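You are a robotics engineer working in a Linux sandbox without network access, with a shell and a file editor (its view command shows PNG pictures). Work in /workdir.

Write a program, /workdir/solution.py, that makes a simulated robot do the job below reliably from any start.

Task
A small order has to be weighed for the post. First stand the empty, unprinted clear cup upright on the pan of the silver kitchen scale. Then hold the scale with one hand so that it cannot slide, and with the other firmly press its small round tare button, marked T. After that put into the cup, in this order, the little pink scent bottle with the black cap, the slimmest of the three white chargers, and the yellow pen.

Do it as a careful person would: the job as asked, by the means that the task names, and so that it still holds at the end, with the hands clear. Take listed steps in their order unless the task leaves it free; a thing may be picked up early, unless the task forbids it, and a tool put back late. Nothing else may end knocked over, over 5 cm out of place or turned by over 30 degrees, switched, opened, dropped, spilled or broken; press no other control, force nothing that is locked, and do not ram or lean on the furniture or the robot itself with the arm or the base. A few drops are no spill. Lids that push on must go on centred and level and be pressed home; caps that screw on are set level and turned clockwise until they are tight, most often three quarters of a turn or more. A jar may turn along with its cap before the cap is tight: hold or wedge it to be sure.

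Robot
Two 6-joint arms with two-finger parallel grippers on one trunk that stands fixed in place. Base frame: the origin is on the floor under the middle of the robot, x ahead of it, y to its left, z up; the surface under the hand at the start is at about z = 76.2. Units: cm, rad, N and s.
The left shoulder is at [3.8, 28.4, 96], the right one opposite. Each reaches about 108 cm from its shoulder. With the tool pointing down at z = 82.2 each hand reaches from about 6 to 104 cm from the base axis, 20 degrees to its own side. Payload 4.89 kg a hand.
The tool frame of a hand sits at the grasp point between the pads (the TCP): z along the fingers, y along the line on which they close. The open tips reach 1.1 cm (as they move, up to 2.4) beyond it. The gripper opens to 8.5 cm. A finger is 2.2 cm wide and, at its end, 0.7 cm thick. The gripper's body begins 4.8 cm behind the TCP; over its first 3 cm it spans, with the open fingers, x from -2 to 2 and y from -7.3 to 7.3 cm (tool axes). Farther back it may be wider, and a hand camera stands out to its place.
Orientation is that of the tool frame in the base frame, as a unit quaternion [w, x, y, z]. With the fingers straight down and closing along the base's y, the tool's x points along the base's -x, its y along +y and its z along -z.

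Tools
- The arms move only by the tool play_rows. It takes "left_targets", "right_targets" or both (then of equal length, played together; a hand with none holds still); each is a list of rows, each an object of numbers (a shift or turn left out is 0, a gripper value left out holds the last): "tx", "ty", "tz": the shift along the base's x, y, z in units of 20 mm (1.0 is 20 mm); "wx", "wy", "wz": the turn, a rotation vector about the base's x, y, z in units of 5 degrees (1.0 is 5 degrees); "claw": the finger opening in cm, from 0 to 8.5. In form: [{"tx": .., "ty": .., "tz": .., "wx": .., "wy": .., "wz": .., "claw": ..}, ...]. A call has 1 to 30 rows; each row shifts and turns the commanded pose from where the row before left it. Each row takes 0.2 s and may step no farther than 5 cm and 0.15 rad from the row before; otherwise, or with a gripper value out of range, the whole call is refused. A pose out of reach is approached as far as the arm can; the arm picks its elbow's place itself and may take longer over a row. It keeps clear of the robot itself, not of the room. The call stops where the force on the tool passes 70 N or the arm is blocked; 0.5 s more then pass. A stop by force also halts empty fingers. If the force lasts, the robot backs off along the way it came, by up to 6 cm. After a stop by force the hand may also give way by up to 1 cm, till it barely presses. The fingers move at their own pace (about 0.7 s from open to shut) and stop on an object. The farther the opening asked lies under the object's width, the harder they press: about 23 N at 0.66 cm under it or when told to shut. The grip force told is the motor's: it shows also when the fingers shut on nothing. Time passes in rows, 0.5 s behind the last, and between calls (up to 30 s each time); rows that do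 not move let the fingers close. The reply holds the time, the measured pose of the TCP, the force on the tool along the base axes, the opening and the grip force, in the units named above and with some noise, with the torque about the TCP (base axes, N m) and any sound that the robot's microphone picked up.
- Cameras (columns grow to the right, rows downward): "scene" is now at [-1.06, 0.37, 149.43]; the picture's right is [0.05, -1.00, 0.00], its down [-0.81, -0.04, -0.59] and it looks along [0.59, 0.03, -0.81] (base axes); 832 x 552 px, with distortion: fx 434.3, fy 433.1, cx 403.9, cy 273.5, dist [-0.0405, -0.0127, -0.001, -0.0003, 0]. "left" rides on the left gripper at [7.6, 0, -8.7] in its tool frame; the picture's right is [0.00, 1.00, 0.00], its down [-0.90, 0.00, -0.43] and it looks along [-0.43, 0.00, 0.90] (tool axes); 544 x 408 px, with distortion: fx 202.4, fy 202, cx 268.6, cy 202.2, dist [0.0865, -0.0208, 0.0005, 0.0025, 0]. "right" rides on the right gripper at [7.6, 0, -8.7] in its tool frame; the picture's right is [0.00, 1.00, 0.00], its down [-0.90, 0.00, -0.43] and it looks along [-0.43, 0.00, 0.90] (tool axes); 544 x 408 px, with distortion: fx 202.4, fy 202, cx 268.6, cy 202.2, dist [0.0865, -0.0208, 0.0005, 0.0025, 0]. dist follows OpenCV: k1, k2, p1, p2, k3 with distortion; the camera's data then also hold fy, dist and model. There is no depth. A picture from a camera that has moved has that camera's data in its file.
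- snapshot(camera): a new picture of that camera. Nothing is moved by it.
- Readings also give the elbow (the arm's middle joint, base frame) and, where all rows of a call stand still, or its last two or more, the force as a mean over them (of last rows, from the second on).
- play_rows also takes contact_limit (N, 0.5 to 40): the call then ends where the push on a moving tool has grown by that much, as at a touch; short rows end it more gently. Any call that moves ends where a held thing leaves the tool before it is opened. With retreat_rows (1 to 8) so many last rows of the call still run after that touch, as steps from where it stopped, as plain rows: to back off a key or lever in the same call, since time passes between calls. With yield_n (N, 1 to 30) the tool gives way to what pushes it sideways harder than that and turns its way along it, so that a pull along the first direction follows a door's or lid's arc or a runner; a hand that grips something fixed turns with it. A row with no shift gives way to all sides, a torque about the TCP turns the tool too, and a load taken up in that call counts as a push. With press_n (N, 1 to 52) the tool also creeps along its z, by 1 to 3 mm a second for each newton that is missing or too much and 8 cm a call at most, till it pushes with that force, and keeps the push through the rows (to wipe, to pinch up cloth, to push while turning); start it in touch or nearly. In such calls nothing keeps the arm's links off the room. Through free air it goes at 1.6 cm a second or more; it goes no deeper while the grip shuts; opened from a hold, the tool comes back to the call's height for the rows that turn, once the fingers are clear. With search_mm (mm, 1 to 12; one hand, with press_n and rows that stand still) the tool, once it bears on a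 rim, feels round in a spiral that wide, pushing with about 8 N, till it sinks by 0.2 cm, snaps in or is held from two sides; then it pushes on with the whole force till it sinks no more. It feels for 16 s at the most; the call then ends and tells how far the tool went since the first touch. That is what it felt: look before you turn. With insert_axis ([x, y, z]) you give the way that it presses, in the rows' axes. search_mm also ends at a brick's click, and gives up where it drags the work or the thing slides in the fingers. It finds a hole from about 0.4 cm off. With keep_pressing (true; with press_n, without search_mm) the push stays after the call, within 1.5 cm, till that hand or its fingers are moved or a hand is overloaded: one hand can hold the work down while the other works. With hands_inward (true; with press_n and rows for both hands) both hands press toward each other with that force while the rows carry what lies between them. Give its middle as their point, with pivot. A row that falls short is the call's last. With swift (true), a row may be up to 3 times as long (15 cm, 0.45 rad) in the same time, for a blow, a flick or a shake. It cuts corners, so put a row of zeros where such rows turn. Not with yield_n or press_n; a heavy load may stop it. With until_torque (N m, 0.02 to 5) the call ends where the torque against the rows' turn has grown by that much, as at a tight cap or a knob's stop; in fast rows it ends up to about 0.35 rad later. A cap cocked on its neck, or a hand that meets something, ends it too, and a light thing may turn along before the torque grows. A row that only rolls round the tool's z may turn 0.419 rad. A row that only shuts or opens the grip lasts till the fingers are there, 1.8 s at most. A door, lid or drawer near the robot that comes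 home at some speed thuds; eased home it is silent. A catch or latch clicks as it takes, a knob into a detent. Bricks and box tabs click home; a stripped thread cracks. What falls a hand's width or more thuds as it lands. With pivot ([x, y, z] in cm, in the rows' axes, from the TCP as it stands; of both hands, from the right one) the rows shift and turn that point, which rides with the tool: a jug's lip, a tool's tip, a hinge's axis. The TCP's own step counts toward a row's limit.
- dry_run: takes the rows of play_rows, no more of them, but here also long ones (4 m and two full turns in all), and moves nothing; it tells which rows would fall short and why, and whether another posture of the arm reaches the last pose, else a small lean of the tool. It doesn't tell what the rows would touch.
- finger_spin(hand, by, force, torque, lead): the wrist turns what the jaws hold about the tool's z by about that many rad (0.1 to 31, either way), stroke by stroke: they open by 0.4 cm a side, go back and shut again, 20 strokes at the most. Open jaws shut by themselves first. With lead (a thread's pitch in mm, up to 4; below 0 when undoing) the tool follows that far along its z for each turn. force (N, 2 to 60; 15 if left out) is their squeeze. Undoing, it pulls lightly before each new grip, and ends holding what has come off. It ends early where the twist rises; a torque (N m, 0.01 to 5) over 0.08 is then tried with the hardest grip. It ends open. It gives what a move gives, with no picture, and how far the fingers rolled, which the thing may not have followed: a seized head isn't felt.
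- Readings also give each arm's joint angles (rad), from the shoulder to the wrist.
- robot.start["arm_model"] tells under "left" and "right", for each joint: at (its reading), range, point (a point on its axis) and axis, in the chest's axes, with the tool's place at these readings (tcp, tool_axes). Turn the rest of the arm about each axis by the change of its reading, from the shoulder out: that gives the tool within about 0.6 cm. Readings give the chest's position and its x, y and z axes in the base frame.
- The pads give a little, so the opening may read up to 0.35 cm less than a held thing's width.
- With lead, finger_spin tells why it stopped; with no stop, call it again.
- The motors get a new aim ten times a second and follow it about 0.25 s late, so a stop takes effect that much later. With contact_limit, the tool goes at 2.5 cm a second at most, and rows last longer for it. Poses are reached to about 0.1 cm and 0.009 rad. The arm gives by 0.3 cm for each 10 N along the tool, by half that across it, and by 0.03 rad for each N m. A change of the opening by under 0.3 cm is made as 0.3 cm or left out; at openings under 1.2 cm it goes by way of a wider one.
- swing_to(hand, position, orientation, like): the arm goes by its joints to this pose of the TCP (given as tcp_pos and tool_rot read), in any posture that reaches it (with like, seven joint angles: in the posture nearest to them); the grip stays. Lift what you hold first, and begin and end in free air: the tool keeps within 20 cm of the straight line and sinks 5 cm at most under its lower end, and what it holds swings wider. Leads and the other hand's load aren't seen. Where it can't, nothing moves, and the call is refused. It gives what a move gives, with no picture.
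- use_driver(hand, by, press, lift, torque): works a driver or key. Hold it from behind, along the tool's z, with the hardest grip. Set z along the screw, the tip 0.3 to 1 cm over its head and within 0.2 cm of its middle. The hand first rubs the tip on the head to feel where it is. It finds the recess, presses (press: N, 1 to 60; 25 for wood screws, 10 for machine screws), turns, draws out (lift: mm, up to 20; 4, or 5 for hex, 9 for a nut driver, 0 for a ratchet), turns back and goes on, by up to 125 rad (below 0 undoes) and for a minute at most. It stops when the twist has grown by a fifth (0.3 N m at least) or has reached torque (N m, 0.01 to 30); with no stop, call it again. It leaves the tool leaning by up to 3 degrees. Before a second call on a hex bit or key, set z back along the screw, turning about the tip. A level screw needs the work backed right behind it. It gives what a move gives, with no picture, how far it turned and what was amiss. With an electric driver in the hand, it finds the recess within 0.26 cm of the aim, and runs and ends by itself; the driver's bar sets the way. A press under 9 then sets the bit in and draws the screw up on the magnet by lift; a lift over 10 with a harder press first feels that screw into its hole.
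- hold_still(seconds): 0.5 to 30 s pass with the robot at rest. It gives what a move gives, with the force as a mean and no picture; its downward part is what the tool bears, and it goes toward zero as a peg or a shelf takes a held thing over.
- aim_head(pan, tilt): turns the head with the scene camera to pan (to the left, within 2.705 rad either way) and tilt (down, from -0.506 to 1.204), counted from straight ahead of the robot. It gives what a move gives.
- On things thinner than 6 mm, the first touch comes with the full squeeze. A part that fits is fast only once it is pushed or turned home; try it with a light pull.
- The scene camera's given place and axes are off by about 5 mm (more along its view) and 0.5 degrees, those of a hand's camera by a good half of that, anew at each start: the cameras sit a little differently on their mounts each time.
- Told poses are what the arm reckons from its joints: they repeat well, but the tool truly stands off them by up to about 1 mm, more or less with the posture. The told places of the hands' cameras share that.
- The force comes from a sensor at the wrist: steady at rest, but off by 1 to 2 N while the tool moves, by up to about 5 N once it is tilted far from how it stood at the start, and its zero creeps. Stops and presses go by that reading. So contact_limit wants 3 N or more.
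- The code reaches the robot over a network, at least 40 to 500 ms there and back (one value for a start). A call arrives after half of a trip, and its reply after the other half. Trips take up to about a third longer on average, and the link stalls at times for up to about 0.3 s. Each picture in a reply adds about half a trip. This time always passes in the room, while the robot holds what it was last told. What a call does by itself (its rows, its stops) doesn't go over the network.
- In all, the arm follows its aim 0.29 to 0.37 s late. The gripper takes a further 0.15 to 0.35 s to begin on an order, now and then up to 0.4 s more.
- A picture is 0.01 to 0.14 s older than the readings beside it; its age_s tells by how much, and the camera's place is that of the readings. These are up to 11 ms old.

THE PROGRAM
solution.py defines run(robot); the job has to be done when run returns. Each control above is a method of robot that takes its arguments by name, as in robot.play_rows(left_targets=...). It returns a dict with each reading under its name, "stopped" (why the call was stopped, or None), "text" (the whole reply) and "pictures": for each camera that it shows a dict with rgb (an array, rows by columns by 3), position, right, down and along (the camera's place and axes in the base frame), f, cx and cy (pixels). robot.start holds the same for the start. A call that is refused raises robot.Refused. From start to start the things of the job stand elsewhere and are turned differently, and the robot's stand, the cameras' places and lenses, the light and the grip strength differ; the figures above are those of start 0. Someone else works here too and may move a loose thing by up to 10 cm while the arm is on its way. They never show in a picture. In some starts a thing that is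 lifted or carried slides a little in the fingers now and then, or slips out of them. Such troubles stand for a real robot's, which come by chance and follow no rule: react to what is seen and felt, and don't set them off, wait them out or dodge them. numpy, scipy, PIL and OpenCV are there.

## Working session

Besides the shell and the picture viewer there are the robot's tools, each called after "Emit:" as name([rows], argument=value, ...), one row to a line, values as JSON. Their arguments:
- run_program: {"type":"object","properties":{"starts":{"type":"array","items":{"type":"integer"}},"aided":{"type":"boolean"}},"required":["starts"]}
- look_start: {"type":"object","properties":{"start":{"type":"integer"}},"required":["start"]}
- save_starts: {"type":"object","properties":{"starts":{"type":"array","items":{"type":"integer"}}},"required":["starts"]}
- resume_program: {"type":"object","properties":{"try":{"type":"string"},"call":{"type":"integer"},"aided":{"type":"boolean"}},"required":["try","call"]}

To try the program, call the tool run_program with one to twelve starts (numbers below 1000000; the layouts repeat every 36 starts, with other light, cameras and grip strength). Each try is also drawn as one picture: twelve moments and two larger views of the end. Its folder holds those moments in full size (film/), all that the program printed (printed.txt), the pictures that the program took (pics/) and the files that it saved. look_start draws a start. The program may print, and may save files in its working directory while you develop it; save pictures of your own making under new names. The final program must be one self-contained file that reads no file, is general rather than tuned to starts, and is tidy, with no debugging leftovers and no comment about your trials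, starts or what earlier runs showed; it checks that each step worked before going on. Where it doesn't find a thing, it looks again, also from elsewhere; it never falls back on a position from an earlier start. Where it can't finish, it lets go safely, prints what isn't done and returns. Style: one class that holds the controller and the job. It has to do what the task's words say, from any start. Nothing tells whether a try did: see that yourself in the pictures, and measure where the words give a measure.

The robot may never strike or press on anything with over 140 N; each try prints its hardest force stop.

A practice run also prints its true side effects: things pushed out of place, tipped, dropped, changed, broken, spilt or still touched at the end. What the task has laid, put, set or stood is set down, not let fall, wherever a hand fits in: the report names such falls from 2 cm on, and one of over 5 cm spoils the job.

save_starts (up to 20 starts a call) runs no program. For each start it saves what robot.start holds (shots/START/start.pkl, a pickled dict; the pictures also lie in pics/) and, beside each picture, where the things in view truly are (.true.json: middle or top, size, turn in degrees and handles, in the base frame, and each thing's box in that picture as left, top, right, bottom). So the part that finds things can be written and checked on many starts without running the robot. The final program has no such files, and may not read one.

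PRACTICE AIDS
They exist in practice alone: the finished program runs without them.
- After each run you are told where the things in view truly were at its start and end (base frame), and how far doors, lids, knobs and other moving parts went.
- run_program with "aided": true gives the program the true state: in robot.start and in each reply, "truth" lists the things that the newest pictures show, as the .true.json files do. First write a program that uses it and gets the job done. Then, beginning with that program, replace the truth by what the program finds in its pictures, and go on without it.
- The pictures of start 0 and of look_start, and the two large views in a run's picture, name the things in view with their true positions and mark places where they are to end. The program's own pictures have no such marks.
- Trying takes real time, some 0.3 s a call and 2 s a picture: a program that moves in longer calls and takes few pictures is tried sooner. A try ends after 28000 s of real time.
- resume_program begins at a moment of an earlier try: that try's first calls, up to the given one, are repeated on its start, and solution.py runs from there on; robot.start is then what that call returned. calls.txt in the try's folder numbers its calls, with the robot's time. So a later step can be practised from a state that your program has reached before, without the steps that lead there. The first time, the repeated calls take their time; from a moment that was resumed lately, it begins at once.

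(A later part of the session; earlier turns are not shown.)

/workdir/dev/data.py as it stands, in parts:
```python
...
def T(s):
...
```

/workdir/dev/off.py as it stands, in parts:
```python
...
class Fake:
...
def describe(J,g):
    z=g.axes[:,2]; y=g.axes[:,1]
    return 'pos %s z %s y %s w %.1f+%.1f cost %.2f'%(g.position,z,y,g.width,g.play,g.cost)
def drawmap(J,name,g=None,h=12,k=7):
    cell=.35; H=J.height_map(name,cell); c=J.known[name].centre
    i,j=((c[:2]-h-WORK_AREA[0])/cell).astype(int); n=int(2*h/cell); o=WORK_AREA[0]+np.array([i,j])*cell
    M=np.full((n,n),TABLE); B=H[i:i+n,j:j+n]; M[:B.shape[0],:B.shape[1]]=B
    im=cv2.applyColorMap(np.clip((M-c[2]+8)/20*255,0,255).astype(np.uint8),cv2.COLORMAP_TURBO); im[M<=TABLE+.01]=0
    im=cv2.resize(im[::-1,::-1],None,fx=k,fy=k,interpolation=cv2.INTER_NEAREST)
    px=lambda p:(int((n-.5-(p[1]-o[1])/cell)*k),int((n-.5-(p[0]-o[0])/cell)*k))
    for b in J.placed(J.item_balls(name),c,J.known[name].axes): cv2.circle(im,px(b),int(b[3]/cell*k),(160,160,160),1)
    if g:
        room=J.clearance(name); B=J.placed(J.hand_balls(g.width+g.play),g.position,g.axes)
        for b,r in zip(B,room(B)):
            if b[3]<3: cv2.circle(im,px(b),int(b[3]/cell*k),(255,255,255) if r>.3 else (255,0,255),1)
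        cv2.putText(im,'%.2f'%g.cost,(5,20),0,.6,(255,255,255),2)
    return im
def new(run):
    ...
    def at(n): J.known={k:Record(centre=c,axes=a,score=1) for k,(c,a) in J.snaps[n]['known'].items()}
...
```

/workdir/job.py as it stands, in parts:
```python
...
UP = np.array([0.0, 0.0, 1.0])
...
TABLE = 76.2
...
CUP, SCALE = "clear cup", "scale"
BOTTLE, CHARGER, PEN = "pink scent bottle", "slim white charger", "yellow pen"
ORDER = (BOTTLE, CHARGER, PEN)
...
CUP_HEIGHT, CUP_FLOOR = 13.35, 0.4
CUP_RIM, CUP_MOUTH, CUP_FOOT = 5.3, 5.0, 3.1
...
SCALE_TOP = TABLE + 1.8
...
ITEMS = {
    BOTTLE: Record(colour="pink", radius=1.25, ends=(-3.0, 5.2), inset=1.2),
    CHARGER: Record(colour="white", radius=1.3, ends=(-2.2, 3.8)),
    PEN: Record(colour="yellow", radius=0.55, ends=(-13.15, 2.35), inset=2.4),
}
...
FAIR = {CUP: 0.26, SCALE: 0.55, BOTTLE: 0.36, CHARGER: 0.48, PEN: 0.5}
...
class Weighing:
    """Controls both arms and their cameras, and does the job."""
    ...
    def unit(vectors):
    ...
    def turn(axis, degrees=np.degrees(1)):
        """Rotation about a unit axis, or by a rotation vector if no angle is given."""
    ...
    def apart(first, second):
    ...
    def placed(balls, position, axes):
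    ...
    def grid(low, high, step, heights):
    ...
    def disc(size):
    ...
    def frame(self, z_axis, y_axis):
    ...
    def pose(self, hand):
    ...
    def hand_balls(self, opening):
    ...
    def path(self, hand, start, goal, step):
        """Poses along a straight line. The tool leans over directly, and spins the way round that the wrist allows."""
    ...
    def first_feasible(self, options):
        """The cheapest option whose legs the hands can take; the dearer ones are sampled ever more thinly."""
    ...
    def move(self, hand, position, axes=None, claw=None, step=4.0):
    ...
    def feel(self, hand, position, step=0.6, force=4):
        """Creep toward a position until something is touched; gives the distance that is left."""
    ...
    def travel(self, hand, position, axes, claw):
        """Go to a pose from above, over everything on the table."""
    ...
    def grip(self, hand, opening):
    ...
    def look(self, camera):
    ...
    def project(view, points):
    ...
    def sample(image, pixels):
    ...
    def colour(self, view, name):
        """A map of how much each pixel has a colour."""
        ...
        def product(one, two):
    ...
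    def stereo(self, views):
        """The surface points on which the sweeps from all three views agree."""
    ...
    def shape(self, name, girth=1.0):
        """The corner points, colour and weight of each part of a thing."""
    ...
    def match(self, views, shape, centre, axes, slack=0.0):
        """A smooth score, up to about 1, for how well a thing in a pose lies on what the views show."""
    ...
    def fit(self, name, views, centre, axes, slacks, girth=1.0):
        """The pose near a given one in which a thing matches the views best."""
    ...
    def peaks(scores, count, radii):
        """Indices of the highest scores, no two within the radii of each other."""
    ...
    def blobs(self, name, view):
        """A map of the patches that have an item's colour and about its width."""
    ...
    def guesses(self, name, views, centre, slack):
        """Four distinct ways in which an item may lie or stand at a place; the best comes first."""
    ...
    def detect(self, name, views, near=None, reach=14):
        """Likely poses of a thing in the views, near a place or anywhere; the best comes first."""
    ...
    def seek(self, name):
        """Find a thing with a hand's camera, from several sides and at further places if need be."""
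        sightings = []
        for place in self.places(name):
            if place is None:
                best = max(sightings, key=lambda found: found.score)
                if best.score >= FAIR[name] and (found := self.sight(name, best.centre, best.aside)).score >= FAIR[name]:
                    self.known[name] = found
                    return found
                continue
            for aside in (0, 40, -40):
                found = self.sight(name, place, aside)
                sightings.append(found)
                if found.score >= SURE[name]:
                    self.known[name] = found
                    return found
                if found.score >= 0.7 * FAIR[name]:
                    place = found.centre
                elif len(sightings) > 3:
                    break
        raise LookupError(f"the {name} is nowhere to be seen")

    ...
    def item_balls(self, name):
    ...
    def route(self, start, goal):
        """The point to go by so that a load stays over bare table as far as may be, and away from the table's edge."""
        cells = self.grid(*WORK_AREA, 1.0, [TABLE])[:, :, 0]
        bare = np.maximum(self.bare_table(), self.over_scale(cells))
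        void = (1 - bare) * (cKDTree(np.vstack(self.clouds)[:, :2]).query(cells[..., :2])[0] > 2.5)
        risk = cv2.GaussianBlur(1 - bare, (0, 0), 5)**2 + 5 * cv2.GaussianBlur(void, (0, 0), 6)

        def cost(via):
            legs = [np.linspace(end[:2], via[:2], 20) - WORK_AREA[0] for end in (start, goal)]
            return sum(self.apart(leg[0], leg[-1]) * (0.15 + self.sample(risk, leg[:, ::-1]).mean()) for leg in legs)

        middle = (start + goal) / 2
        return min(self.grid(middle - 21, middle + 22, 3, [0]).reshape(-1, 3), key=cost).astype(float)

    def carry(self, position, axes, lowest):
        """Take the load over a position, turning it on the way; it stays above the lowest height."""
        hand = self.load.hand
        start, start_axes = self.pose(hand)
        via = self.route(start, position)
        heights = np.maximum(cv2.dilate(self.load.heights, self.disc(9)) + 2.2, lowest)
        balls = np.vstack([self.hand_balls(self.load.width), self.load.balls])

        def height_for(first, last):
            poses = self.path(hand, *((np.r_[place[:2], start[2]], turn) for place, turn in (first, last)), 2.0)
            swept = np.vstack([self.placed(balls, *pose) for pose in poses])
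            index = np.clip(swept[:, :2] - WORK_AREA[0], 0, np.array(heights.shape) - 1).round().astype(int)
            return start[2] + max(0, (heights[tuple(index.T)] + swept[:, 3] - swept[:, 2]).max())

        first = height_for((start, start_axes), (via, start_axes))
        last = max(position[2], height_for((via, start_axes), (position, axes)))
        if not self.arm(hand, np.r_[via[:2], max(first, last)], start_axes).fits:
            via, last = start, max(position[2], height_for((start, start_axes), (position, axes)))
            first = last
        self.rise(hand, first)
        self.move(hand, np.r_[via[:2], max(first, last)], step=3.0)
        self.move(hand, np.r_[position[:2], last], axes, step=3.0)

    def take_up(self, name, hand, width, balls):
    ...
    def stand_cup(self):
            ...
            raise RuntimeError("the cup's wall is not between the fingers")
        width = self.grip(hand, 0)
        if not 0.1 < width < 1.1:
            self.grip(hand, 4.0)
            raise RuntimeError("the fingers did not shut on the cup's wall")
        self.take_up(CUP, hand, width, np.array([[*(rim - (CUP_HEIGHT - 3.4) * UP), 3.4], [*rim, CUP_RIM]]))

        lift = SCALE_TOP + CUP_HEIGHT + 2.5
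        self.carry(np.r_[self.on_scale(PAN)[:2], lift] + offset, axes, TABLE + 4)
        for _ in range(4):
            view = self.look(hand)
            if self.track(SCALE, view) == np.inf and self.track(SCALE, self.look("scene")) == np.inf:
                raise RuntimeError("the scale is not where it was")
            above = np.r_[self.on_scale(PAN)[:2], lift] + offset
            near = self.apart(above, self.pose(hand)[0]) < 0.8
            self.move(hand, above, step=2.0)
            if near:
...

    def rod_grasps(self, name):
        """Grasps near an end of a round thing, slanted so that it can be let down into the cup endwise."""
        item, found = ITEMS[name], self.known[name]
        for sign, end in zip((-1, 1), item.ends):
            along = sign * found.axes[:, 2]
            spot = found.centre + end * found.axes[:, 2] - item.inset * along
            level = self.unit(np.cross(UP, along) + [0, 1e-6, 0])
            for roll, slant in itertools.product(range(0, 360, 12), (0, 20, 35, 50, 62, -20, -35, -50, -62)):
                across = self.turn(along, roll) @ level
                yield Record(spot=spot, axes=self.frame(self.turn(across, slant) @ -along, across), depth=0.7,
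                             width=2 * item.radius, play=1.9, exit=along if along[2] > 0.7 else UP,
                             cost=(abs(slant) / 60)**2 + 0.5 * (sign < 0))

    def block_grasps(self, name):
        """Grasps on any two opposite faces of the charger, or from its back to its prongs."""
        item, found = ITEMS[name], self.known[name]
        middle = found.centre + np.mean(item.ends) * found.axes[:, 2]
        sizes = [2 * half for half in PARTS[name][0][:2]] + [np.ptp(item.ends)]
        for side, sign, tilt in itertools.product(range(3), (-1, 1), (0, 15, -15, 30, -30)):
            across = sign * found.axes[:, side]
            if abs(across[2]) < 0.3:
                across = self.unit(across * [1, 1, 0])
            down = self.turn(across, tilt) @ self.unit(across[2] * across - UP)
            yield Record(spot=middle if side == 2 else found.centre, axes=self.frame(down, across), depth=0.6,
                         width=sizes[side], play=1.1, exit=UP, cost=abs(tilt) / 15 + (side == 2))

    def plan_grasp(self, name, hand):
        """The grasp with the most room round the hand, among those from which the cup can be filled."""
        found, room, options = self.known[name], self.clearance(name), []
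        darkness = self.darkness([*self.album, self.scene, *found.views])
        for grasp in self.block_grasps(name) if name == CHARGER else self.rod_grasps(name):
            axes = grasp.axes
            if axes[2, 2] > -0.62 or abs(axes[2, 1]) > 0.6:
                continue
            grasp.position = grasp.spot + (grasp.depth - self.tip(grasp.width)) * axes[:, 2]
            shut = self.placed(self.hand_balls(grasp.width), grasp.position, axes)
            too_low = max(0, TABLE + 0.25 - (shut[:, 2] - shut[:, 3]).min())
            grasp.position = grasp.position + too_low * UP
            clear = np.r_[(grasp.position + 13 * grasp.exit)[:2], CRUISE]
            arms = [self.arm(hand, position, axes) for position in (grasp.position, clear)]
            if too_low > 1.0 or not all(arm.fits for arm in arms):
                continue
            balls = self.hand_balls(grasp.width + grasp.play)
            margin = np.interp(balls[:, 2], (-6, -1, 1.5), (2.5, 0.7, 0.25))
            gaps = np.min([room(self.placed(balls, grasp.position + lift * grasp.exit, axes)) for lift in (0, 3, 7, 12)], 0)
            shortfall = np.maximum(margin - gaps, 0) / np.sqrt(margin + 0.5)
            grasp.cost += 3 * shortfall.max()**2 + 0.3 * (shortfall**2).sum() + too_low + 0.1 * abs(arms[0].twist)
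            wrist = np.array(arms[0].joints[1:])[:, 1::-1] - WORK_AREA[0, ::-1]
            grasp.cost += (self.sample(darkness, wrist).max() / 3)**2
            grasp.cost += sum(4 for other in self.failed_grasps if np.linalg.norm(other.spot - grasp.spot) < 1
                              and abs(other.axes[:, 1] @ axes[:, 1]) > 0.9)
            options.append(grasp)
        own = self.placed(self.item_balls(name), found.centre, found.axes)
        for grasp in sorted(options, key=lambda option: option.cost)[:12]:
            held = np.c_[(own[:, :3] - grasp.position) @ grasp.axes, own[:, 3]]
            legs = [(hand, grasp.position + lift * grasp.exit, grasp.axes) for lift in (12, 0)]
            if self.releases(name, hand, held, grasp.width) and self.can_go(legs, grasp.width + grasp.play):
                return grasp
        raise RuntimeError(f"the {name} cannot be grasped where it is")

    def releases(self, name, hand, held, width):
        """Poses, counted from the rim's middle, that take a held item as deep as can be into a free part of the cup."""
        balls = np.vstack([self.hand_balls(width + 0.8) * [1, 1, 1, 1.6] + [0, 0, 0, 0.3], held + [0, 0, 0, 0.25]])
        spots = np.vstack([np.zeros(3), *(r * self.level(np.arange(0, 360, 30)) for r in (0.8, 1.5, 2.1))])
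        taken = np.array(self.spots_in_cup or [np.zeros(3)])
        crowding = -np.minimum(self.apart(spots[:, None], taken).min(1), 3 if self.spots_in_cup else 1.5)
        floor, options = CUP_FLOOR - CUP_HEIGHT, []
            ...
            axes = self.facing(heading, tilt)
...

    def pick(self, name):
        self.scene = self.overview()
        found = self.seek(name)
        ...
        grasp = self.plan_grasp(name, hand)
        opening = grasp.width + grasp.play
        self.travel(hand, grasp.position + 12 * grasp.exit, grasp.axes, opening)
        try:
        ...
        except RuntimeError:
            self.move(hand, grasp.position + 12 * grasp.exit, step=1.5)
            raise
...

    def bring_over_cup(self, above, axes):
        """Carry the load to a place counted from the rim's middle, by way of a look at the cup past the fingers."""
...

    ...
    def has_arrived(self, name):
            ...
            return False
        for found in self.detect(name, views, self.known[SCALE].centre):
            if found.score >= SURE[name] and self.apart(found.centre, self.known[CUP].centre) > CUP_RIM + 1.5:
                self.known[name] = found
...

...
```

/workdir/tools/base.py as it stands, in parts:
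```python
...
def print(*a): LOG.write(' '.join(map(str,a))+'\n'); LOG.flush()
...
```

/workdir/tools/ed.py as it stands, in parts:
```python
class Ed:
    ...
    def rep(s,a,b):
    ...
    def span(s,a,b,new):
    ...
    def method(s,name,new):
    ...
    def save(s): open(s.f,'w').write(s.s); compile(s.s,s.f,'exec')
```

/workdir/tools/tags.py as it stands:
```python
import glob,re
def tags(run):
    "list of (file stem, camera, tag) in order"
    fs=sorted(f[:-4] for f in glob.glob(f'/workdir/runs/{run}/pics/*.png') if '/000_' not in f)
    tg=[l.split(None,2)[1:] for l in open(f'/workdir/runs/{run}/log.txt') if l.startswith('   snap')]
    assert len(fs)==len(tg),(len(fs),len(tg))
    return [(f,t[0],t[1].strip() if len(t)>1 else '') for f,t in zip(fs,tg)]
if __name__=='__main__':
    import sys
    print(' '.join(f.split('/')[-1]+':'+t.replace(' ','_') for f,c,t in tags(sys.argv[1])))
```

View /workdir/view/a.png

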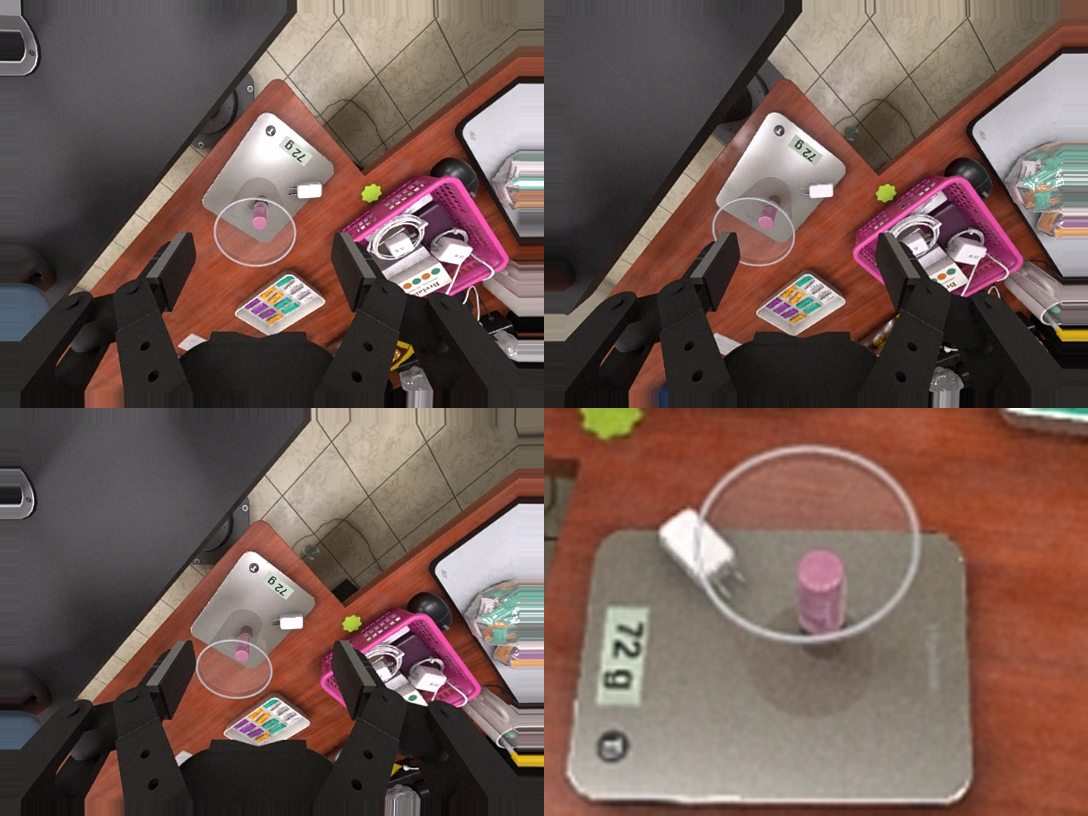

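```bash
cd /workdir && export OMP_NUM_THREADS=1 OPENBLAS_NUM_THREADS=1 && cat > dev/t30.py <<'E'
from off import *
J=new('022_start1121'); J.at(64)
V=[J.v(n) for n in (61,62,63)]
name=CHARGER
c=np.array([37.6,14.3,79.0])
for ax in J.guesses(name,V,c,.3):
    f=J.fit(name,V,c,ax,(.4,0)); print(f.score,f.merit,f.centre,f.axes[:,2], J.fit(name,V,f.centre,f.axes,(.3,0),1.3).merit)
cen=J.known[SCALE].centre
low,high=cen[:2]-14,cen[:2]+14
centres = J.grid(low, high, 0.6, np.arange(TABLE + 0.5, TABLE + 9, 0.6))
total = seen = 0
for view in V:
    pixels = J.project(view, centres); shown = J.sample(view.usable, pixels)
    total, seen = total + np.sqrt(J.sample(J.blobs(name, view), pixels)) * shown, seen + shown
S=total/np.maximum(seen+.5,3)
for i in J.peaks(S,10,(4,4,12)): print(centres[i],S[i])
cv2.imwrite('view/a.png',np.vstack([np.hstack([J.colour(v,'white')[:300,100:450]*210 for v in V]),np.hstack([J.blobs(name,v)[:300,100:450]*800 for v in V])]))
E
python dev/t30.py
```

```text
0.5922087399759098 0.6849156890509577 [37.95 14.05 78.82] [-0.68 -0.73  0.06] 0.5207114642276309
0.4359767033646292 0.6460227082671561 [37.88 14.06 78.95] [-0.7  -0.71 -0.04] 0.6277240041229393
0.4415212392807007 0.6449026943507546 [37.82 14.07 79.19] [0.68 0.73 0.  ] 0.6005241818944247
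0.3969068845404584 0.6198876528295117 [38.48 13.68 77.42] [ 0.7   0.7  -0.09] 0.4687808621420672
[18.45 -5.44 77.3 ] 0.6441087
[19.05 -2.44 80.9 ] 0.631396
[19.65  0.56 84.5 ] 0.59977806
[19.65  3.56 85.1 ] 0.5397507
[18.45  0.56 76.7 ] 0.53366673
[23.85 17.36 79.1 ] 0.52952725
[26.85 17.96 77.9 ] 0.5071525
[38.25 13.76 78.5 ] 0.4915013
[19.65 -5.44 85.1 ] 0.4898908
[35.25 14.96 85.1 ] 0.47476688[ WARN:0@3.270] global loadsave.cpp:1063 imwrite_ Unsupported depth image for selected encoder is fallbacked to CV_8U.
```

View /workdir/view/a.png

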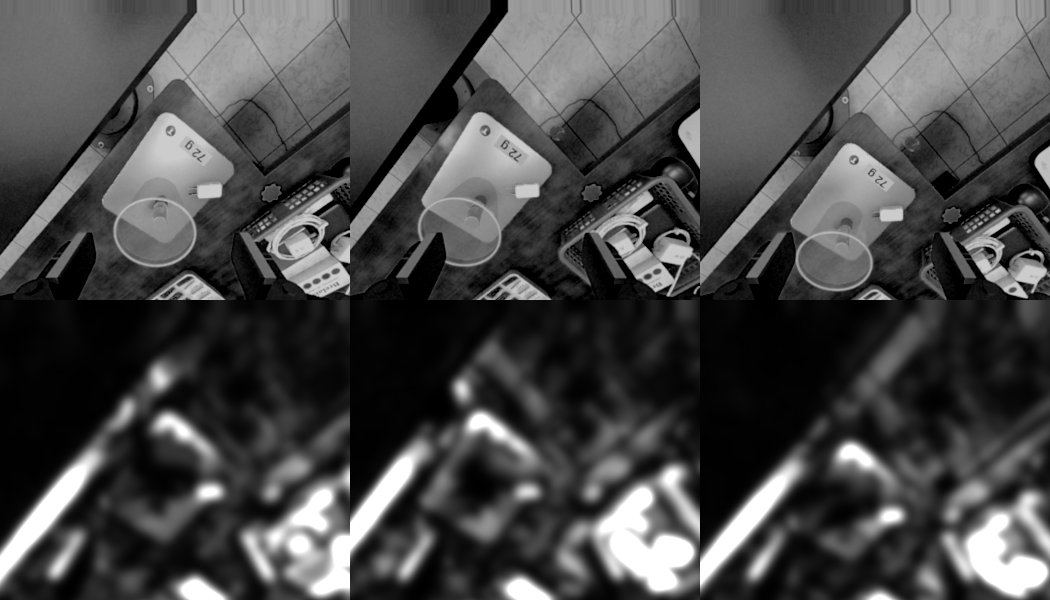

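```bash
cd /workdir && cp job.py dev/job_ctx6.py && cat > dev/e1.py <<'E'
import sys; sys.path.insert(0,'tools')
from ed import Ed
e=Ed()
e.rep('''        return cv2.GaussianBlur(cv2.morphologyEx(core, cv2.MORPH_TOPHAT, self.disc(4.5 * size)), (0, 0), 0.7 * size)
''','''        patches = cv2.morphologyEx(core, cv2.MORPH_TOPHAT, self.disc(4.5 * size))
        return cv2.GaussianBlur(patches * np.clip(core / 0.85, 0, 1)**(3 * (name == CHARGER)), (0, 0), 0.7 * size)
''')
e.rep('''                          * np.interp(step[1:].sum() / count[1:].sum(), (0.05, 0.35), (0.6, 1)))''',
'''                          * np.interp(abs(step[1:].sum()) / count[1:].sum(), (0.05, 0.35), (0.6, 1)))''')
e.save()
E
python dev/e1.py; export OMP_NUM_THREADS=1 OPENBLAS_NUM_THREADS=1; cat > dev/t31.py <<'E'
"compare old and new detection on logged looks"
from off import *
import job_ctx6, itertools
def fm(F): return ' | '.join('%.2f %s'%(f.score,f.centre.round(1)) for f in F[:2])
for run in sys.argv[1:]:
    J=new(run); print('==',run)
    O=job_ctx6.Weighing.__new__(job_ctx6.Weighing)
    L=open(f'runs/{run}/log.txt').read().split('\n'); step=None; seen=[]
    for l in L:
        if l.startswith('STEP'): step=next((n for n in ORDER if n in l),None)
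        m=re.match(r'   snap (\w+) (\S+) (\d+)',l)
        if m: seen.append((int(m[3]),m[2]))
        m=re.match(r'DETECT (.*?) (\d+) ([\d.]+) \[(.*?)\]',l)
        if m and m[1] in ORDER and int(m[2])==3:
            n=seen[-1][0]; J.at(n); V=[J.v(k) for k in (n-2,n-1,n)]
            arr='has_arrived' in seen[-1][1]
            near=J.known[SCALE].centre if arr else np.array(m[4].split(),float)+[1,1,0]
            O.__dict__=J.__dict__
            print(m[1][:5],'ARR ' if arr else 'seek','old',fm(O.detect(m[1],V,near)),'  NEW',fm(J.detect(m[1],V,near,11 if arr else 14)),flush=True)
E
(timeout 550 python dev/t31.py 022_start1117 022_start1122 > view/o1.txt &  timeout 550 python dev/t31.py 021_start1115 022_start1121 > view/o2.txt; wait); cat view/o1.txt; head -22 view/o2.txt
```

```text
== 022_start1117
pink  seek old 0.66 [83.4 37.1 79.5]   NEW 0.66 [83.4 37.1 79.5]
pink  ARR  old 0.00 [28.7 -7.8 79. ] | 0.00 [37.9 -6.5 78.8]   NEW 0.02 [31.3  3.1 82.1] | 0.00 [37.9 -6.5 78.8]
slim  seek old 0.86 [60.5 28.9 79.6] | 0.16 [67.1 26.8 84.2]   NEW 0.86 [60.5 28.9 79.6] | 0.19 [67.9 25.3 81.7]
slim  ARR  old 0.21 [33.7 14.7 76.5] | 0.17 [30.6 15.6 78.8]   NEW 0.26 [30.3 15.1 77.8] | 0.24 [32.9  3.2 83.8]
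yello seek old 0.91 [93.  28.9 89.7]   NEW 0.91 [93.  28.9 89.7]
yello seek old 0.81 [71.1 16.1 83.7] | 0.33 [76.8  2.9 84. ]   NEW 0.81 [71.1 16.1 83.7] | 0.33 [76.8  2.9 84. ]
yello ARR  old 0.33 [27.8  3.6 90.8] | 0.10 [28.6 -6.4 77. ]   NEW 0.37 [27.8  3.6 90.8] | 0.10 [28.6 -6.4 77. ]
== 022_start1122
pink  seek old 0.68 [83.2 37.2 79.7]   NEW 0.68 [83.2 37.2 79.7]
pink  ARR  old 0.27 [33.9 -5.7 82.8]   NEW 0.27 [33.9 -5.7 82.8]
slim  seek old 0.82 [60.4 29.  79.6] | 0.16 [66.4 27.  84.9]   NEW 0.82 [60.4 29.  79.6] | 0.15 [67.4 25.5 82.1]
slim  seek old 0.73 [37.2 19.2 77.1] | 0.17 [50.4 21.2 83.9]   NEW 0.73 [37.2 19.2 77.1] | 0.26 [28.2  7.6 76. ]
slim  ARR  old 0.09 [ 19.4 -12.2  79. ] | 0.08 [19.5 -9.7 79.2]   NEW 0.40 [33.1 -3.6 79.1] | 0.28 [27.   6.6 77.4]
yello seek old 0.89 [92.9 28.8 89.7]   NEW 0.89 [92.9 28.8 89.7]
yello seek old 0.58 [94.9 31.6 90.4]   NEW 0.59 [94.9 31.6 90.4]
yello seek old 0.79 [95.2 31.6 88.5]   NEW 0.79 [95.2 31.6 88.5]
yello seek old 0.82 [95.2 31.6 88.7]   NEW 0.82 [95.2 31.6 88.7]
yello ARR  old 0.53 [34.8 -8.1 91.8]   NEW 0.53 [34.8 -8.1 91.8]
== 021_start1115
pink  seek old 0.70 [88.4 42.1 79.7]   NEW 0.70 [88.4 42.1 79.7]
pink  ARR  old 0.01 [43.1  6.2 81.2]   NEW 0.01 [43.1  6.2 81.2]
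slim  seek old 0.84 [65.5 33.9 79.9]   NEW 0.84 [65.5 33.9 79.9] | 0.17 [72.8 30.4 82. ]
slim  ARR  old 0.11 [53.6 -9.2 83.5] | 0.09 [53.8  1.3 83.1]   NEW 0.29 [39.8  7.2 79.7] | 0.15 [33.9 10.9 77.7]
yello seek old 0.91 [97.8 33.7 90.1]   NEW 0.91 [97.8 33.7 90.1]
yello ARR  old 0.12 [60.5 -6.9 77.7] | 0.03 [52.9 -7.9 84.5]   NEW 0.02 [49.4 -6.6 86.8] | 0.01 [46.3 -5.5 89. ]
== 022_start1121
pink  seek old 0.68 [83.5 37.1 79.4]   NEW 0.68 [83.5 37.1 79.4]
pink  seek old 0.71 [74.3  3.5 77.2]   NEW 0.71 [74.3  3.5 77.2]
pink  seek old 0.78 [74.   3.6 77.5]   NEW 0.78 [74.   3.6 77.5]
pink  ARR  old 0.35 [33.9  5.1 83.8] | 0.14 [37.2  0.2 76.6]   NEW 0.35 [33.9  5.1 83.8] | 0.14 [37.2  0.2 76.6]
slim  seek old 0.85 [60.5 29.  79.8] | 0.18 [67.5 25.5 82.3]   NEW 0.85 [60.5 29.  79.8] | 0.18 [67.7 25.5 82.1]
slim  ARR  old 0.25 [23.5 16.4 77.7] | 0.09 [18.9 -5.1 77.5]   NEW 0.54 [38.1 14.  78.4] | 0.25 [23.5 16.1 77.1]
yello seek old 0.92 [93.1 28.8 89.7]   NEW 0.92 [93.1 28.8 89.7]
yello seek old 0.34 [77.7  2.6 83.1]   NEW 0.34 [77.7  2.6 83.1]
yello seek old 0.33 [77.   2.5 83.5]   NEW 0.33 [77.   2.5 83.5]
yello seek old 0.34 [77.3  2.6 83.2]   NEW 0.34 [77.3  2.6 83.2]
yello seek old 0.19 [88.5  4.8 82.1] | 0.15 [85.4  1.4 91.2]   NEW 0.19 [88.5  4.8 82.1] | 0.15 [85.4  1.4 91.2]
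yello seek old 0.45 [79.4  3.1 83.2] | 0.42 [86.8 -9.8 85. ]   NEW 0.45 [79.4  3.1 83.2] | 0.42 [86.8 -9.8 85. ]
yello seek old 0.44 [90.6 -2.  84. ] | 0.38 [88.8  2.5 84. ]   NEW 0.44 [90.6 -2.  84. ] | 0.38 [88.8  2.5 84. ]
yello seek old 0.58 [82.2  4.  83.1] | 0.27 [87.9 -5.7 84.2]   NEW 0.58 [82.2  4.  83.1] | 0.27 [87.9 -5.7 84.2]
```

```bash
cd /workdir && cat > dev/e2.py <<'E'
import sys; sys.path.insert(0,'tools')
from ed import Ed
e=Ed()
e.rep('''ends=(-3.0, 5.2), inset=1.2),''','''ends=(-3.0, 5.2), insets=(1.2, 2.6, 4.0)),''')
e.rep('''ends=(-13.15, 2.35), inset=2.4),''','''ends=(-13.15, 2.35), insets=(2.4, 4.5, 7.0)),''')
e.method('rod_grasps','''
    def rod_grasps(self, name):
        """Grasps on a round thing; the best are near its top and slanted, to let it down into the cup endwise."""
        item, found = ITEMS[name], self.known[name]
        for (sign, end), (rank, inset) in itertools.product(zip((-1, 1), item.ends), enumerate(item.insets)):
            along = sign * found.axes[:, 2]
            spot = found.centre + end * found.axes[:, 2] - inset * along
            level = self.unit(np.cross(UP, along) + [0, 1e-6, 0])
            for roll, slant, way in itertools.product(range(0, 360, 12), (0, 20, 35, 50, 62, 80), (-1, 1)):
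                across = self.turn(along, roll) @ level
                axes = self.frame(self.turn(across, way * slant) @ -along, across)
                for exit in [along] if along[2] > 0.7 else [UP, -axes[:, 2]]:
                    yield Record(spot=spot, axes=axes, depth=0.7, width=2 * item.radius, play=1.9, exit=exit,
                                 cost=(slant / 60)**2 + 0.5 * (sign < 0) + 1.5 * rank)
''')
e.span('''        own = self.placed(self.item_balls(name), found.centre, found.axes)
''','''    def releases(''','''        options = sorted(options, key=lambda option: option.cost)[:12]
        own = self.placed(self.item_balls(name), found.centre, found.axes)
        for grasp in options:
            held = np.c_[(own[:, :3] - grasp.position) @ grasp.axes, own[:, 3]]
            grasp.cost += 0 if self.releases(name, hand, held, grasp.width) else 3
            grasp.legs = [(hand, grasp.position + lift * grasp.exit, grasp.axes) for lift in (12, 0)]
        return self.first_feasible(options)

''')
e.rep('''        """The grasp with the most room round the hand, among those from which the cup can be filled."""''',
'''        """The grasp with the most room round the hand, and if may be one from which the cup can be filled."""''')
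e.rep('''            balls = self.hand_balls(grasp.width + grasp.play)
''','''            balls = self.hand_balls(grasp.claw)
''')
e.rep('''width=2 * item.radius, play=1.9, exit=exit,
                                 cost=(slant / 60)**2 + 0.5 * (sign < 0) + 1.5 * rank)''','''width=2 * item.radius, claw=2 * item.radius + 1.9,
                                 exit=exit, cost=(slant / 60)**2 + 0.5 * (sign < 0) + 1.5 * rank)''')
e.rep('width=sizes[side], play=1.1, exit=UP','width=sizes[side], claw=sizes[side] + 1.1, exit=UP')
e.span('''        opening = grasp.width + grasp.play
''','''    def bring_over_cup''','''        self.travel(hand, grasp.position + 12 * grasp.exit, grasp.axes, grasp.claw)
        try:
            width = self.close_in(name, hand, grasp)
        except RuntimeError:
            self.move(hand, grasp.position + 12 * grasp.exit, claw=grasp.claw, step=1.5)
            raise
        found = self.known[name]
        self.take_up(name, hand, width, self.placed(self.item_balls(name), found.centre, found.axes))
        self.move(hand, self.pose(hand)[0] + (13 if name == PEN and grasp.exit[2] < 1 else 4) * grasp.exit, step=1.5)

''')
e.rep('''    def pick(self, name):
''','''    def close_in(self, name, hand, grasp):
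        """Come down on an item, with a last look on the way, and shut the fingers on it; gives their opening."""
        def demand(condition, trouble):
            if not condition:
                self.failed_grasps.append(grasp)
                raise RuntimeError(trouble)

        found = self.known[name]
        demand(self.feel(hand, grasp.position + 4.5 * grasp.exit, force=6) < 1, f"something is above the {name}")
        view = self.look(hand)
        closer = self.fit(name, [view, *found.views], found.centre, found.axes, (0.1, 0))
        if self.match([view], self.shape(name), closer.centre, closer.axes, 0.15) < 0.28:
            raise RuntimeError(f"the {name} has moved")
        self.known[name] = closer
        position = grasp.position + (closer.centre - found.centre) * [1, 1, 0]
        self.feel(hand, position + 3.5 * grasp.exit, force=6)
        # The charger is low, so the fingers feel their way on down to what it lies on.
        further = 0.7 * (name == CHARGER)
        demand(self.feel(hand, position - further * grasp.exit) < 1.2, f"something is in the way at the {name}")
        if self.state["stopped"]:
            self.move(hand, self.pose(hand)[0] + (0.1 + 0.35 * further) * grasp.exit)
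        width = self.grip(hand, 0)
        if abs(width - grasp.width) > 0.55:
            self.grip(hand, grasp.claw)
        demand(abs(width - grasp.width) <= 0.55, f"the fingers did not shut on the {name}")
        return width

    def pick(self, name):
''')
e.rep('''self.move(hand, grasp.position + 12 * grasp.exit, claw=grasp.claw, step=1.5)''','''self.move(hand, grasp.position + 12 * grasp.exit, step=1.5)''')
e.span('''        for found in self.detect(name, views, self.known[SCALE].centre):
''','''                self.known[name] = found
''','''        for found in self.detect(name, views, self.known[SCALE].centre, 11):
            wall = np.interp(found.centre[2] - SCALE_TOP, (0, CUP_HEIGHT), (CUP_FOOT + 0.7, CUP_RIM + 1.5))
            if found.score >= 0.85 * FAIR[name] and self.apart(found.centre, self.known[CUP].centre) > wall:
''')
e.rep('''+ 5 * cv2.GaussianBlur(void, (0, 0), 6)''','''+ 8 * cv2.GaussianBlur(void, (0, 0), 7)''')
e.rep('''        self.move(hand, np.r_[via[:2], max(first, last)], step=3.0)
        self.move(hand, np.r_[position[:2], last], axes, step=3.0)
''','''        self.move(hand, np.r_[via[:2], max(first, last)], step=step)
        self.move(hand, np.r_[position[:2], last], axes, step=step)
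''')
e.rep('def carry(self, position, axes, lowest):','def carry(self, position, axes, lowest, step=3.0):')
e.rep('''+ offset, axes, TABLE + 4)''','''+ offset, axes, TABLE + 4, step=1.2)''')
e.save()
E
python dev/e2.py; export OMP_NUM_THREADS=1 OPENBLAS_NUM_THREADS=1; cat dev/t24.py
```

```text
from off import *
import resource
def triplets(J,*words):
    I=J.idx(*words); return [I[i:i+3] for i in range(0,len(I)-2,3)]
for run in sys.argv[1:]:
    J=new(run); J.can_go=lambda *a:True
    J.album=[J.v(n) for n in range(12)]; J.scene=J.v(12)
    print(run)
    for n in [n for n,s in enumerate(J.snaps) if s['tag'].endswith('/pick')]:
        J.at(n); name=[k for k in ORDER if k in J.known and J.apart(J.known[k].centre,J.v(n).eye)<20]
        if not name: continue
        name=name[-1]
        J.clouds=[J.stereo([J.v(k) for k in range(n-3,n)])]
        hand=J.snaps[n]['camera']; V=[J.v(k) for k in range(n-3,n)]
        if name==CHARGER: J.known[name]=J.detect(name,V,J.known[name].centre,3)[0]; print(J.known[name].score,J.known[name].centre,J.known[name].axes[:,2])
        J.known[name].views=V
        if 1:
            g=J.plan_grasp(name,hand); f=J.known[name]
            own=J.placed(J.item_balls(name),f.centre,f.axes); held=np.c_[(own[:,:3]-g.position)@g.axes,own[:,3]]
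            r=min(J.releases(name,hand,held,g.width),key=lambda o:o.cost)
            print('  ',name[:6],describe(J,g),'| rel',r.offset,r.axes[:,2],'fall %.1f'%r.fall)
print(resource.getrusage(resource.RUSAGE_SELF).ru_maxrss//1024,'MB')
```

```bash
cd /workdir && export OMP_NUM_THREADS=1 OPENBLAS_NUM_THREADS=1; sed -i "s/g.width,g.play,g.cost)/g.width,g.claw,g.cost)/; s/g.width+g.play/g.claw/" dev/off.py; cat > dev/t24.py <<'E'
from off import *
import resource
for run in sys.argv[1:]:
    J=new(run); J.can_go=lambda *a:True
    J.album=[J.v(n) for n in range(12)]; J.scene=J.v(12)
    print(run); c=0
    for n in [n for n,s in enumerate(J.snaps) if s['tag'].endswith(('/pick','/close_in'))][:4]:
        J.at(n); name=[k for k in ORDER if k in J.known and J.apart(J.known[k].centre,J.v(n).eye)<20]
        if not name: continue
        name=name[-1]
        J.clouds=[J.stereo([J.v(k) for k in range(n-3,n)])]
        hand=J.snaps[n]['camera']; V=[J.v(k) for k in range(n-3,n)]
        J.known[name].views=V
        t=time.time(); g=J.plan_grasp(name,hand); f=J.known[name]; t=time.time()-t
        own=J.placed(J.item_balls(name),f.centre,f.axes); held=np.c_[(own[:,:3]-g.position)@g.axes,own[:,3]]
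        r=min(J.releases(name,hand,held,g.width),key=lambda o:o.cost,default=None)
        print('  ',name[:6],f.centre,describe(J,g),'exit',g.exit,'| fall %.1f'%r.fall if r else '| none','%.0fs'%t,flush=True)
print(resource.getrusage(resource.RUSAGE_SELF).ru_maxrss//1024,'MB')
E
(python dev/t24.py 022_start1118 022_start1123 022_start1119 > view/o1.txt & python dev/t24.py 022_start1117 022_start1122 021_start1169 > view/o2.txt; wait); cat view/o1.txt view/o2.txt
```

```text
022_start1118
   pink s [83.34 32.3  79.44] pos [83.02 33.07 84.77] z [ 0.16 -0.54 -0.83] y [0.97 0.26 0.02] w 2.5+4.4 cost 0.49 exit [-0.02 -0.02  1.  ] | fall 3.7 3s
   pink s [62.55  2.1  77.09] pos [60.6   1.11 79.37] z [ 0.1   0.58 -0.81] y [0.02 0.81 0.59] w 2.5+4.4 cost 11.69 exit [0. 0. 1.] | none 2s
   pink s [62.61  2.1  76.95] pos [60.58  1.39 79.33] z [ 0.14  0.41 -0.9 ] y [-0.02  0.91  0.41] w 2.5+4.4 cost 14.23 exit [0. 0. 1.] | none 1s
   pink s [62.67  1.84 76.77] pos [60.25  1.54 79.19] z [ 0.38  0.18 -0.9 ] y [-0.02 -0.98 -0.21] w 2.5+4.4 cost 3.67 exit [0. 0. 1.] | fall 4.8 2s
022_start1123
   pink s [88.44 37.25 79.16] pos [88.15 38.03 84.5 ] z [ 0.09 -0.55 -0.83] y [0.99 0.11 0.04] w 2.5+4.4 cost 0.58 exit [-0.04 -0.03  1.  ] | fall 3.7 3s
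   pink s [58.6  25.65 79.33] pos [59.01 29.58 81.62] z [-0.2   0.01 -0.98] y [ 0.98  0.02 -0.2 ] w 2.5+4.4 cost 5.16 exit [0. 0. 1.] | none 2s
   pink s [58.4  25.69 79.51] pos [58.73 28.67 81.58] z [-0.19 -0.27 -0.94] y [-0.98 -0.03  0.2 ] w 2.5+4.4 cost 3.62 exit [0. 0. 1.] | fall 6.4 1s
   pink s [58.41 25.64 79.33] pos [58.79 29.54 81.67] z [-0.2   0.02 -0.98] y [ 0.98  0.03 -0.2 ] w 2.5+4.4 cost 5.60 exit [0. 0. 1.] | none 1s
022_start1119
   pink s [88.47 42.2  79.36] pos [88.1  42.95 84.69] z [ 0.15 -0.54 -0.83] y [0.97 0.22 0.04] w 2.5+4.4 cost 0.60 exit [-0.03 -0.03  1.  ] | fall 3.7 3s
   pink s [78.66 30.6  79.35] pos [79.39 28.23 84.3 ] z [-0.18  0.19 -0.96] y [-0.97  0.15  0.21] w 2.5+4.4 cost 0.28 exit [ 0.11 -0.51  0.85] | fall 3.3 5s
   pink s [78.62 30.64 78.88] pos [79.49 29.1  83.75] z [-0.25 -0.32 -0.91] y [-0.97  0.13  0.21] w 2.5+4.4 cost 0.98 exit [ 0.12 -0.51  0.85] | fall 4.3 3s
   pink s [78.69 30.85 79.43] pos [79.74 29.08 84.19] z [-0.24 -0.28 -0.93] y [-0.97  0.05  0.24] w 2.5+4.4 cost 0.84 exit [ 0.17 -0.56  0.81] | fall 4.3 2s
380 MB
022_start1117
   pink s [83.29 37.1  79.79] pos [82.89 37.94 85.11] z [ 0.15 -0.55 -0.82] y [0.98 0.21 0.04] w 2.5+4.4 cost 0.51 exit [-0.04 -0.01  1.  ] | fall 3.7 3s
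   slim w [60.54 28.91 79.66] pos [59.74 28.91 80.96] z [ 0.  0. -1.] y [-1.  0.  0.] w 6.0+7.1 cost 2.93 exit [0. 0. 1.] | fall 12.3 5s
   yellow [93.04 28.88 89.73] pos [92.34 28.2  91.05] z [ 0.41  0.41 -0.81] y [-0.44  0.87  0.22] w 1.1+3.0 cost 0.38 exit [ 0.12 -0.19  0.98] | fall 0.0 3s
   yellow [71.11 16.02 83.8 ] pos [70.45 16.88 85.05] z [ 0.41 -0.53 -0.74] y [ 0.79  0.61 -0.  ] w 1.1+3.0 cost 1.16 exit [0. 0. 1.] | fall 0.0 2s
022_start1122
   pink s [83.14 37.17 79.84] pos [82.62 37.95 85.15] z [ 0.19 -0.54 -0.82] y [0.96 0.26 0.06] w 2.5+4.4 cost 0.50 exit [-0.05 -0.02  1.  ] | fall 3.7 2s
   slim w [60.44 29.   79.68] pos [59.64 29.   80.98] z [ 0.  0. -1.] y [-1.  0.  0.] w 6.0+7.1 cost 4.21 exit [0. 0. 1.] | fall 12.3 3s
   slim w [37.25 19.17 77.02] pos [37.65 18.48 78.35] z [ 0.  0. -1.] y [-0.5   0.87  0.  ] w 6.0+7.1 cost 2.34 exit [0. 0. 1.] | fall 12.3 3s
   yellow [92.94 28.76 89.73] pos [92.54 28.28 91.24] z [ 0.23  0.29 -0.93] y [-0.34  0.92  0.2 ] w 1.1+3.0 cost 0.15 exit [ 0.09 -0.18  0.98] | fall 0.0 2s
021_start1169
   pink s [82.48 42.92 78.89] pos [81.63 43.73 83.94] z [ 0.54 -0.53 -0.65] y [-0.71 -0.71 -0.01] w 2.5+4.4 cost 0.94 exit [ 0.   -0.01  1.  ] | fall 4.3 3s
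   slim w [72.   21.14 79.72] pos [72.   21.14 81.43] z [ 0.  0. -1.] y [-0.69  0.73  0.  ] w 2.6+3.7 cost 8.96 exit [0. 0. 1.] | fall 9.0 4s
   slim w [71.72 21.01 79.41] pos [71.15 20.45 80.71] z [ 0.  0. -1.] y [0.72 0.7  0.  ] w 6.0+7.1 cost 2.03 exit [0. 0. 1.] | fall 12.1 5s
   yellow [95.06 43.96 89.34] pos [94.41 44.08 90.84] z [ 0.38 -0.07 -0.92] y [0.19 0.98 0.  ] w 1.1+3.0 cost 1.35 exit [ 0.21 -0.04  0.98] | fall 0.0 3s
377 MB
```

```bash
cd /workdir && grep -h "RELEASE\|GRASP" runs/022_start1121/log.txt | head -5 | cut -c1-200; grep -h "^RELEASE" runs/02[012]_*/log.txt | awk '{printf "%.1f\n",$NF}' | sort -n | uniq -c | tr '\n' ';'
```

```text
GRASP pink scent bottle 0.68 [83.39 37.12 79.89] [-0.05 -0.02 1.0] -> [82.92 37.93 85.21] z [0.18 -0.54 -0.82] y [0.97 0.24 0.05] w 2.5 cost 0.51
RELEASE [1.14 -0.51 -0.71] z [0.43 -0.25 -0.87] spot [1.3 -0.75] fall 3.58
GRASP pink scent bottle 0.77 [74.11 3.64 77.6] [0.83 0.55 -0.06] -> [71.82 2.11 78.99] z [0.5 0.33 -0.8] y [0.55 -0.83 0.0] w 2.5 cost 1.89
RELEASE [1.35 -0.81 -0.46] z [0.56 -0.32 -0.77] spot [1.3 -0.75] fall 4.38
GRASP slim white charger 0.84 [60.52 28.94 80.13] [-1.0 0.01 -0.0] -> [59.72 28.95 81.43] z [0.0 0.0 -1.0] y [-1.0 0.01 0.0] w 6.0 cost 4.1
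     29 0.0;      1 0.1;      1 2.3;      2 2.7;      2 2.8;      3 2.9;      2 3.0;      1 3.3;      2 3.4;      4 3.5;      5 3.6;      1 3.7;      3 3.9;      2 4.0;      1 4.4;      1 4.5;      1 8.4;      2 12.1;      1 12.2;      3 12.3;      4 12.4;      2 12.5;      2 12.6;      1 12.7;      3 12.8;      2 12.9;      3 13.0;      1 13.2;      1 13.4;
```

```bash
cd /workdir && export OMP_NUM_THREADS=1 OPENBLAS_NUM_THREADS=1; python - <<'E'
import sys; sys.path.insert(0,'tools')
from ed import Ed
e=Ed()
e.rep('''            costs[(out[:, -len(held):] + radius[-len(held):] > CUP_MOUTH)[:, item[:, 2] < lowest[2] + 3].any(1)] = np.inf
''','''            overhangs = (out + radius > CUP_MOUTH)[:, -len(held):][:, item[:, 2] < lowest[2] + 3].any(1)
            costs[overhangs | (falls > 4.9) & (name != CHARGER)] = np.inf
''')
e.save()
E
cat > dev/t32.py <<'E'
from off import *
J=new('022_start1120')
I=[n for n,s in enumerate(J.snaps) if 'look_round' in s['tag']]
print([(n,J.snaps[n]['camera'],J.v(n).eye.round(0).tolist()) for n in I[::3]][:14])
rows=[]
for n in I[::3][4:6]+I[::3][11:12]:
    V=[J.v(k) for k in (n,n+1,n+2)]; P=J.stereo(V)
    P=P[(J.apart(P,(42.5,-30))<16)]
    im=np.zeros((408,544,3),np.uint8)
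    for p in P[np.argsort(P[:,2])]: cv2.circle(im,(int(272-(p[1]+30)*12),int(204-(p[0]-42.5)*12)),1,cv2.applyColorMap(np.uint8([[np.clip((p[2]-75)*16,0,255)]]),cv2.COLORMAP_TURBO)[0,0].tolist(),-1)
    rows.append(np.hstack([V[0].rgb[...,::-1],im]))
cv2.imwrite('view/a.png',np.vstack(rows))
E
python dev/t32.py
```

```text
[(14, 'right', [33.0, -22.0, 114.0]), (18, 'right', [43.0, -45.0, 113.0]), (22, 'right', [33.0, -21.0, 114.0]), (25, 'right', [38.0, -45.0, 113.0]), (30, 'right', [33.0, -20.0, 113.0]), (33, 'right', [38.0, -45.0, 114.0]), (36, 'right', [43.0, -44.0, 113.0]), (39, 'right', [35.0, -49.0, 113.0]), (43, 'left', [61.0, 11.0, 111.0]), (46, 'left', [56.0, 7.0, 113.0]), (49, 'left', [55.0, 9.0, 112.0]), (52, 'right', [35.0, -25.0, 113.0]), (55, 'right', [38.0, -45.0, 113.0]), (71, 'right', [37.0, -22.0, 114.0])]
```

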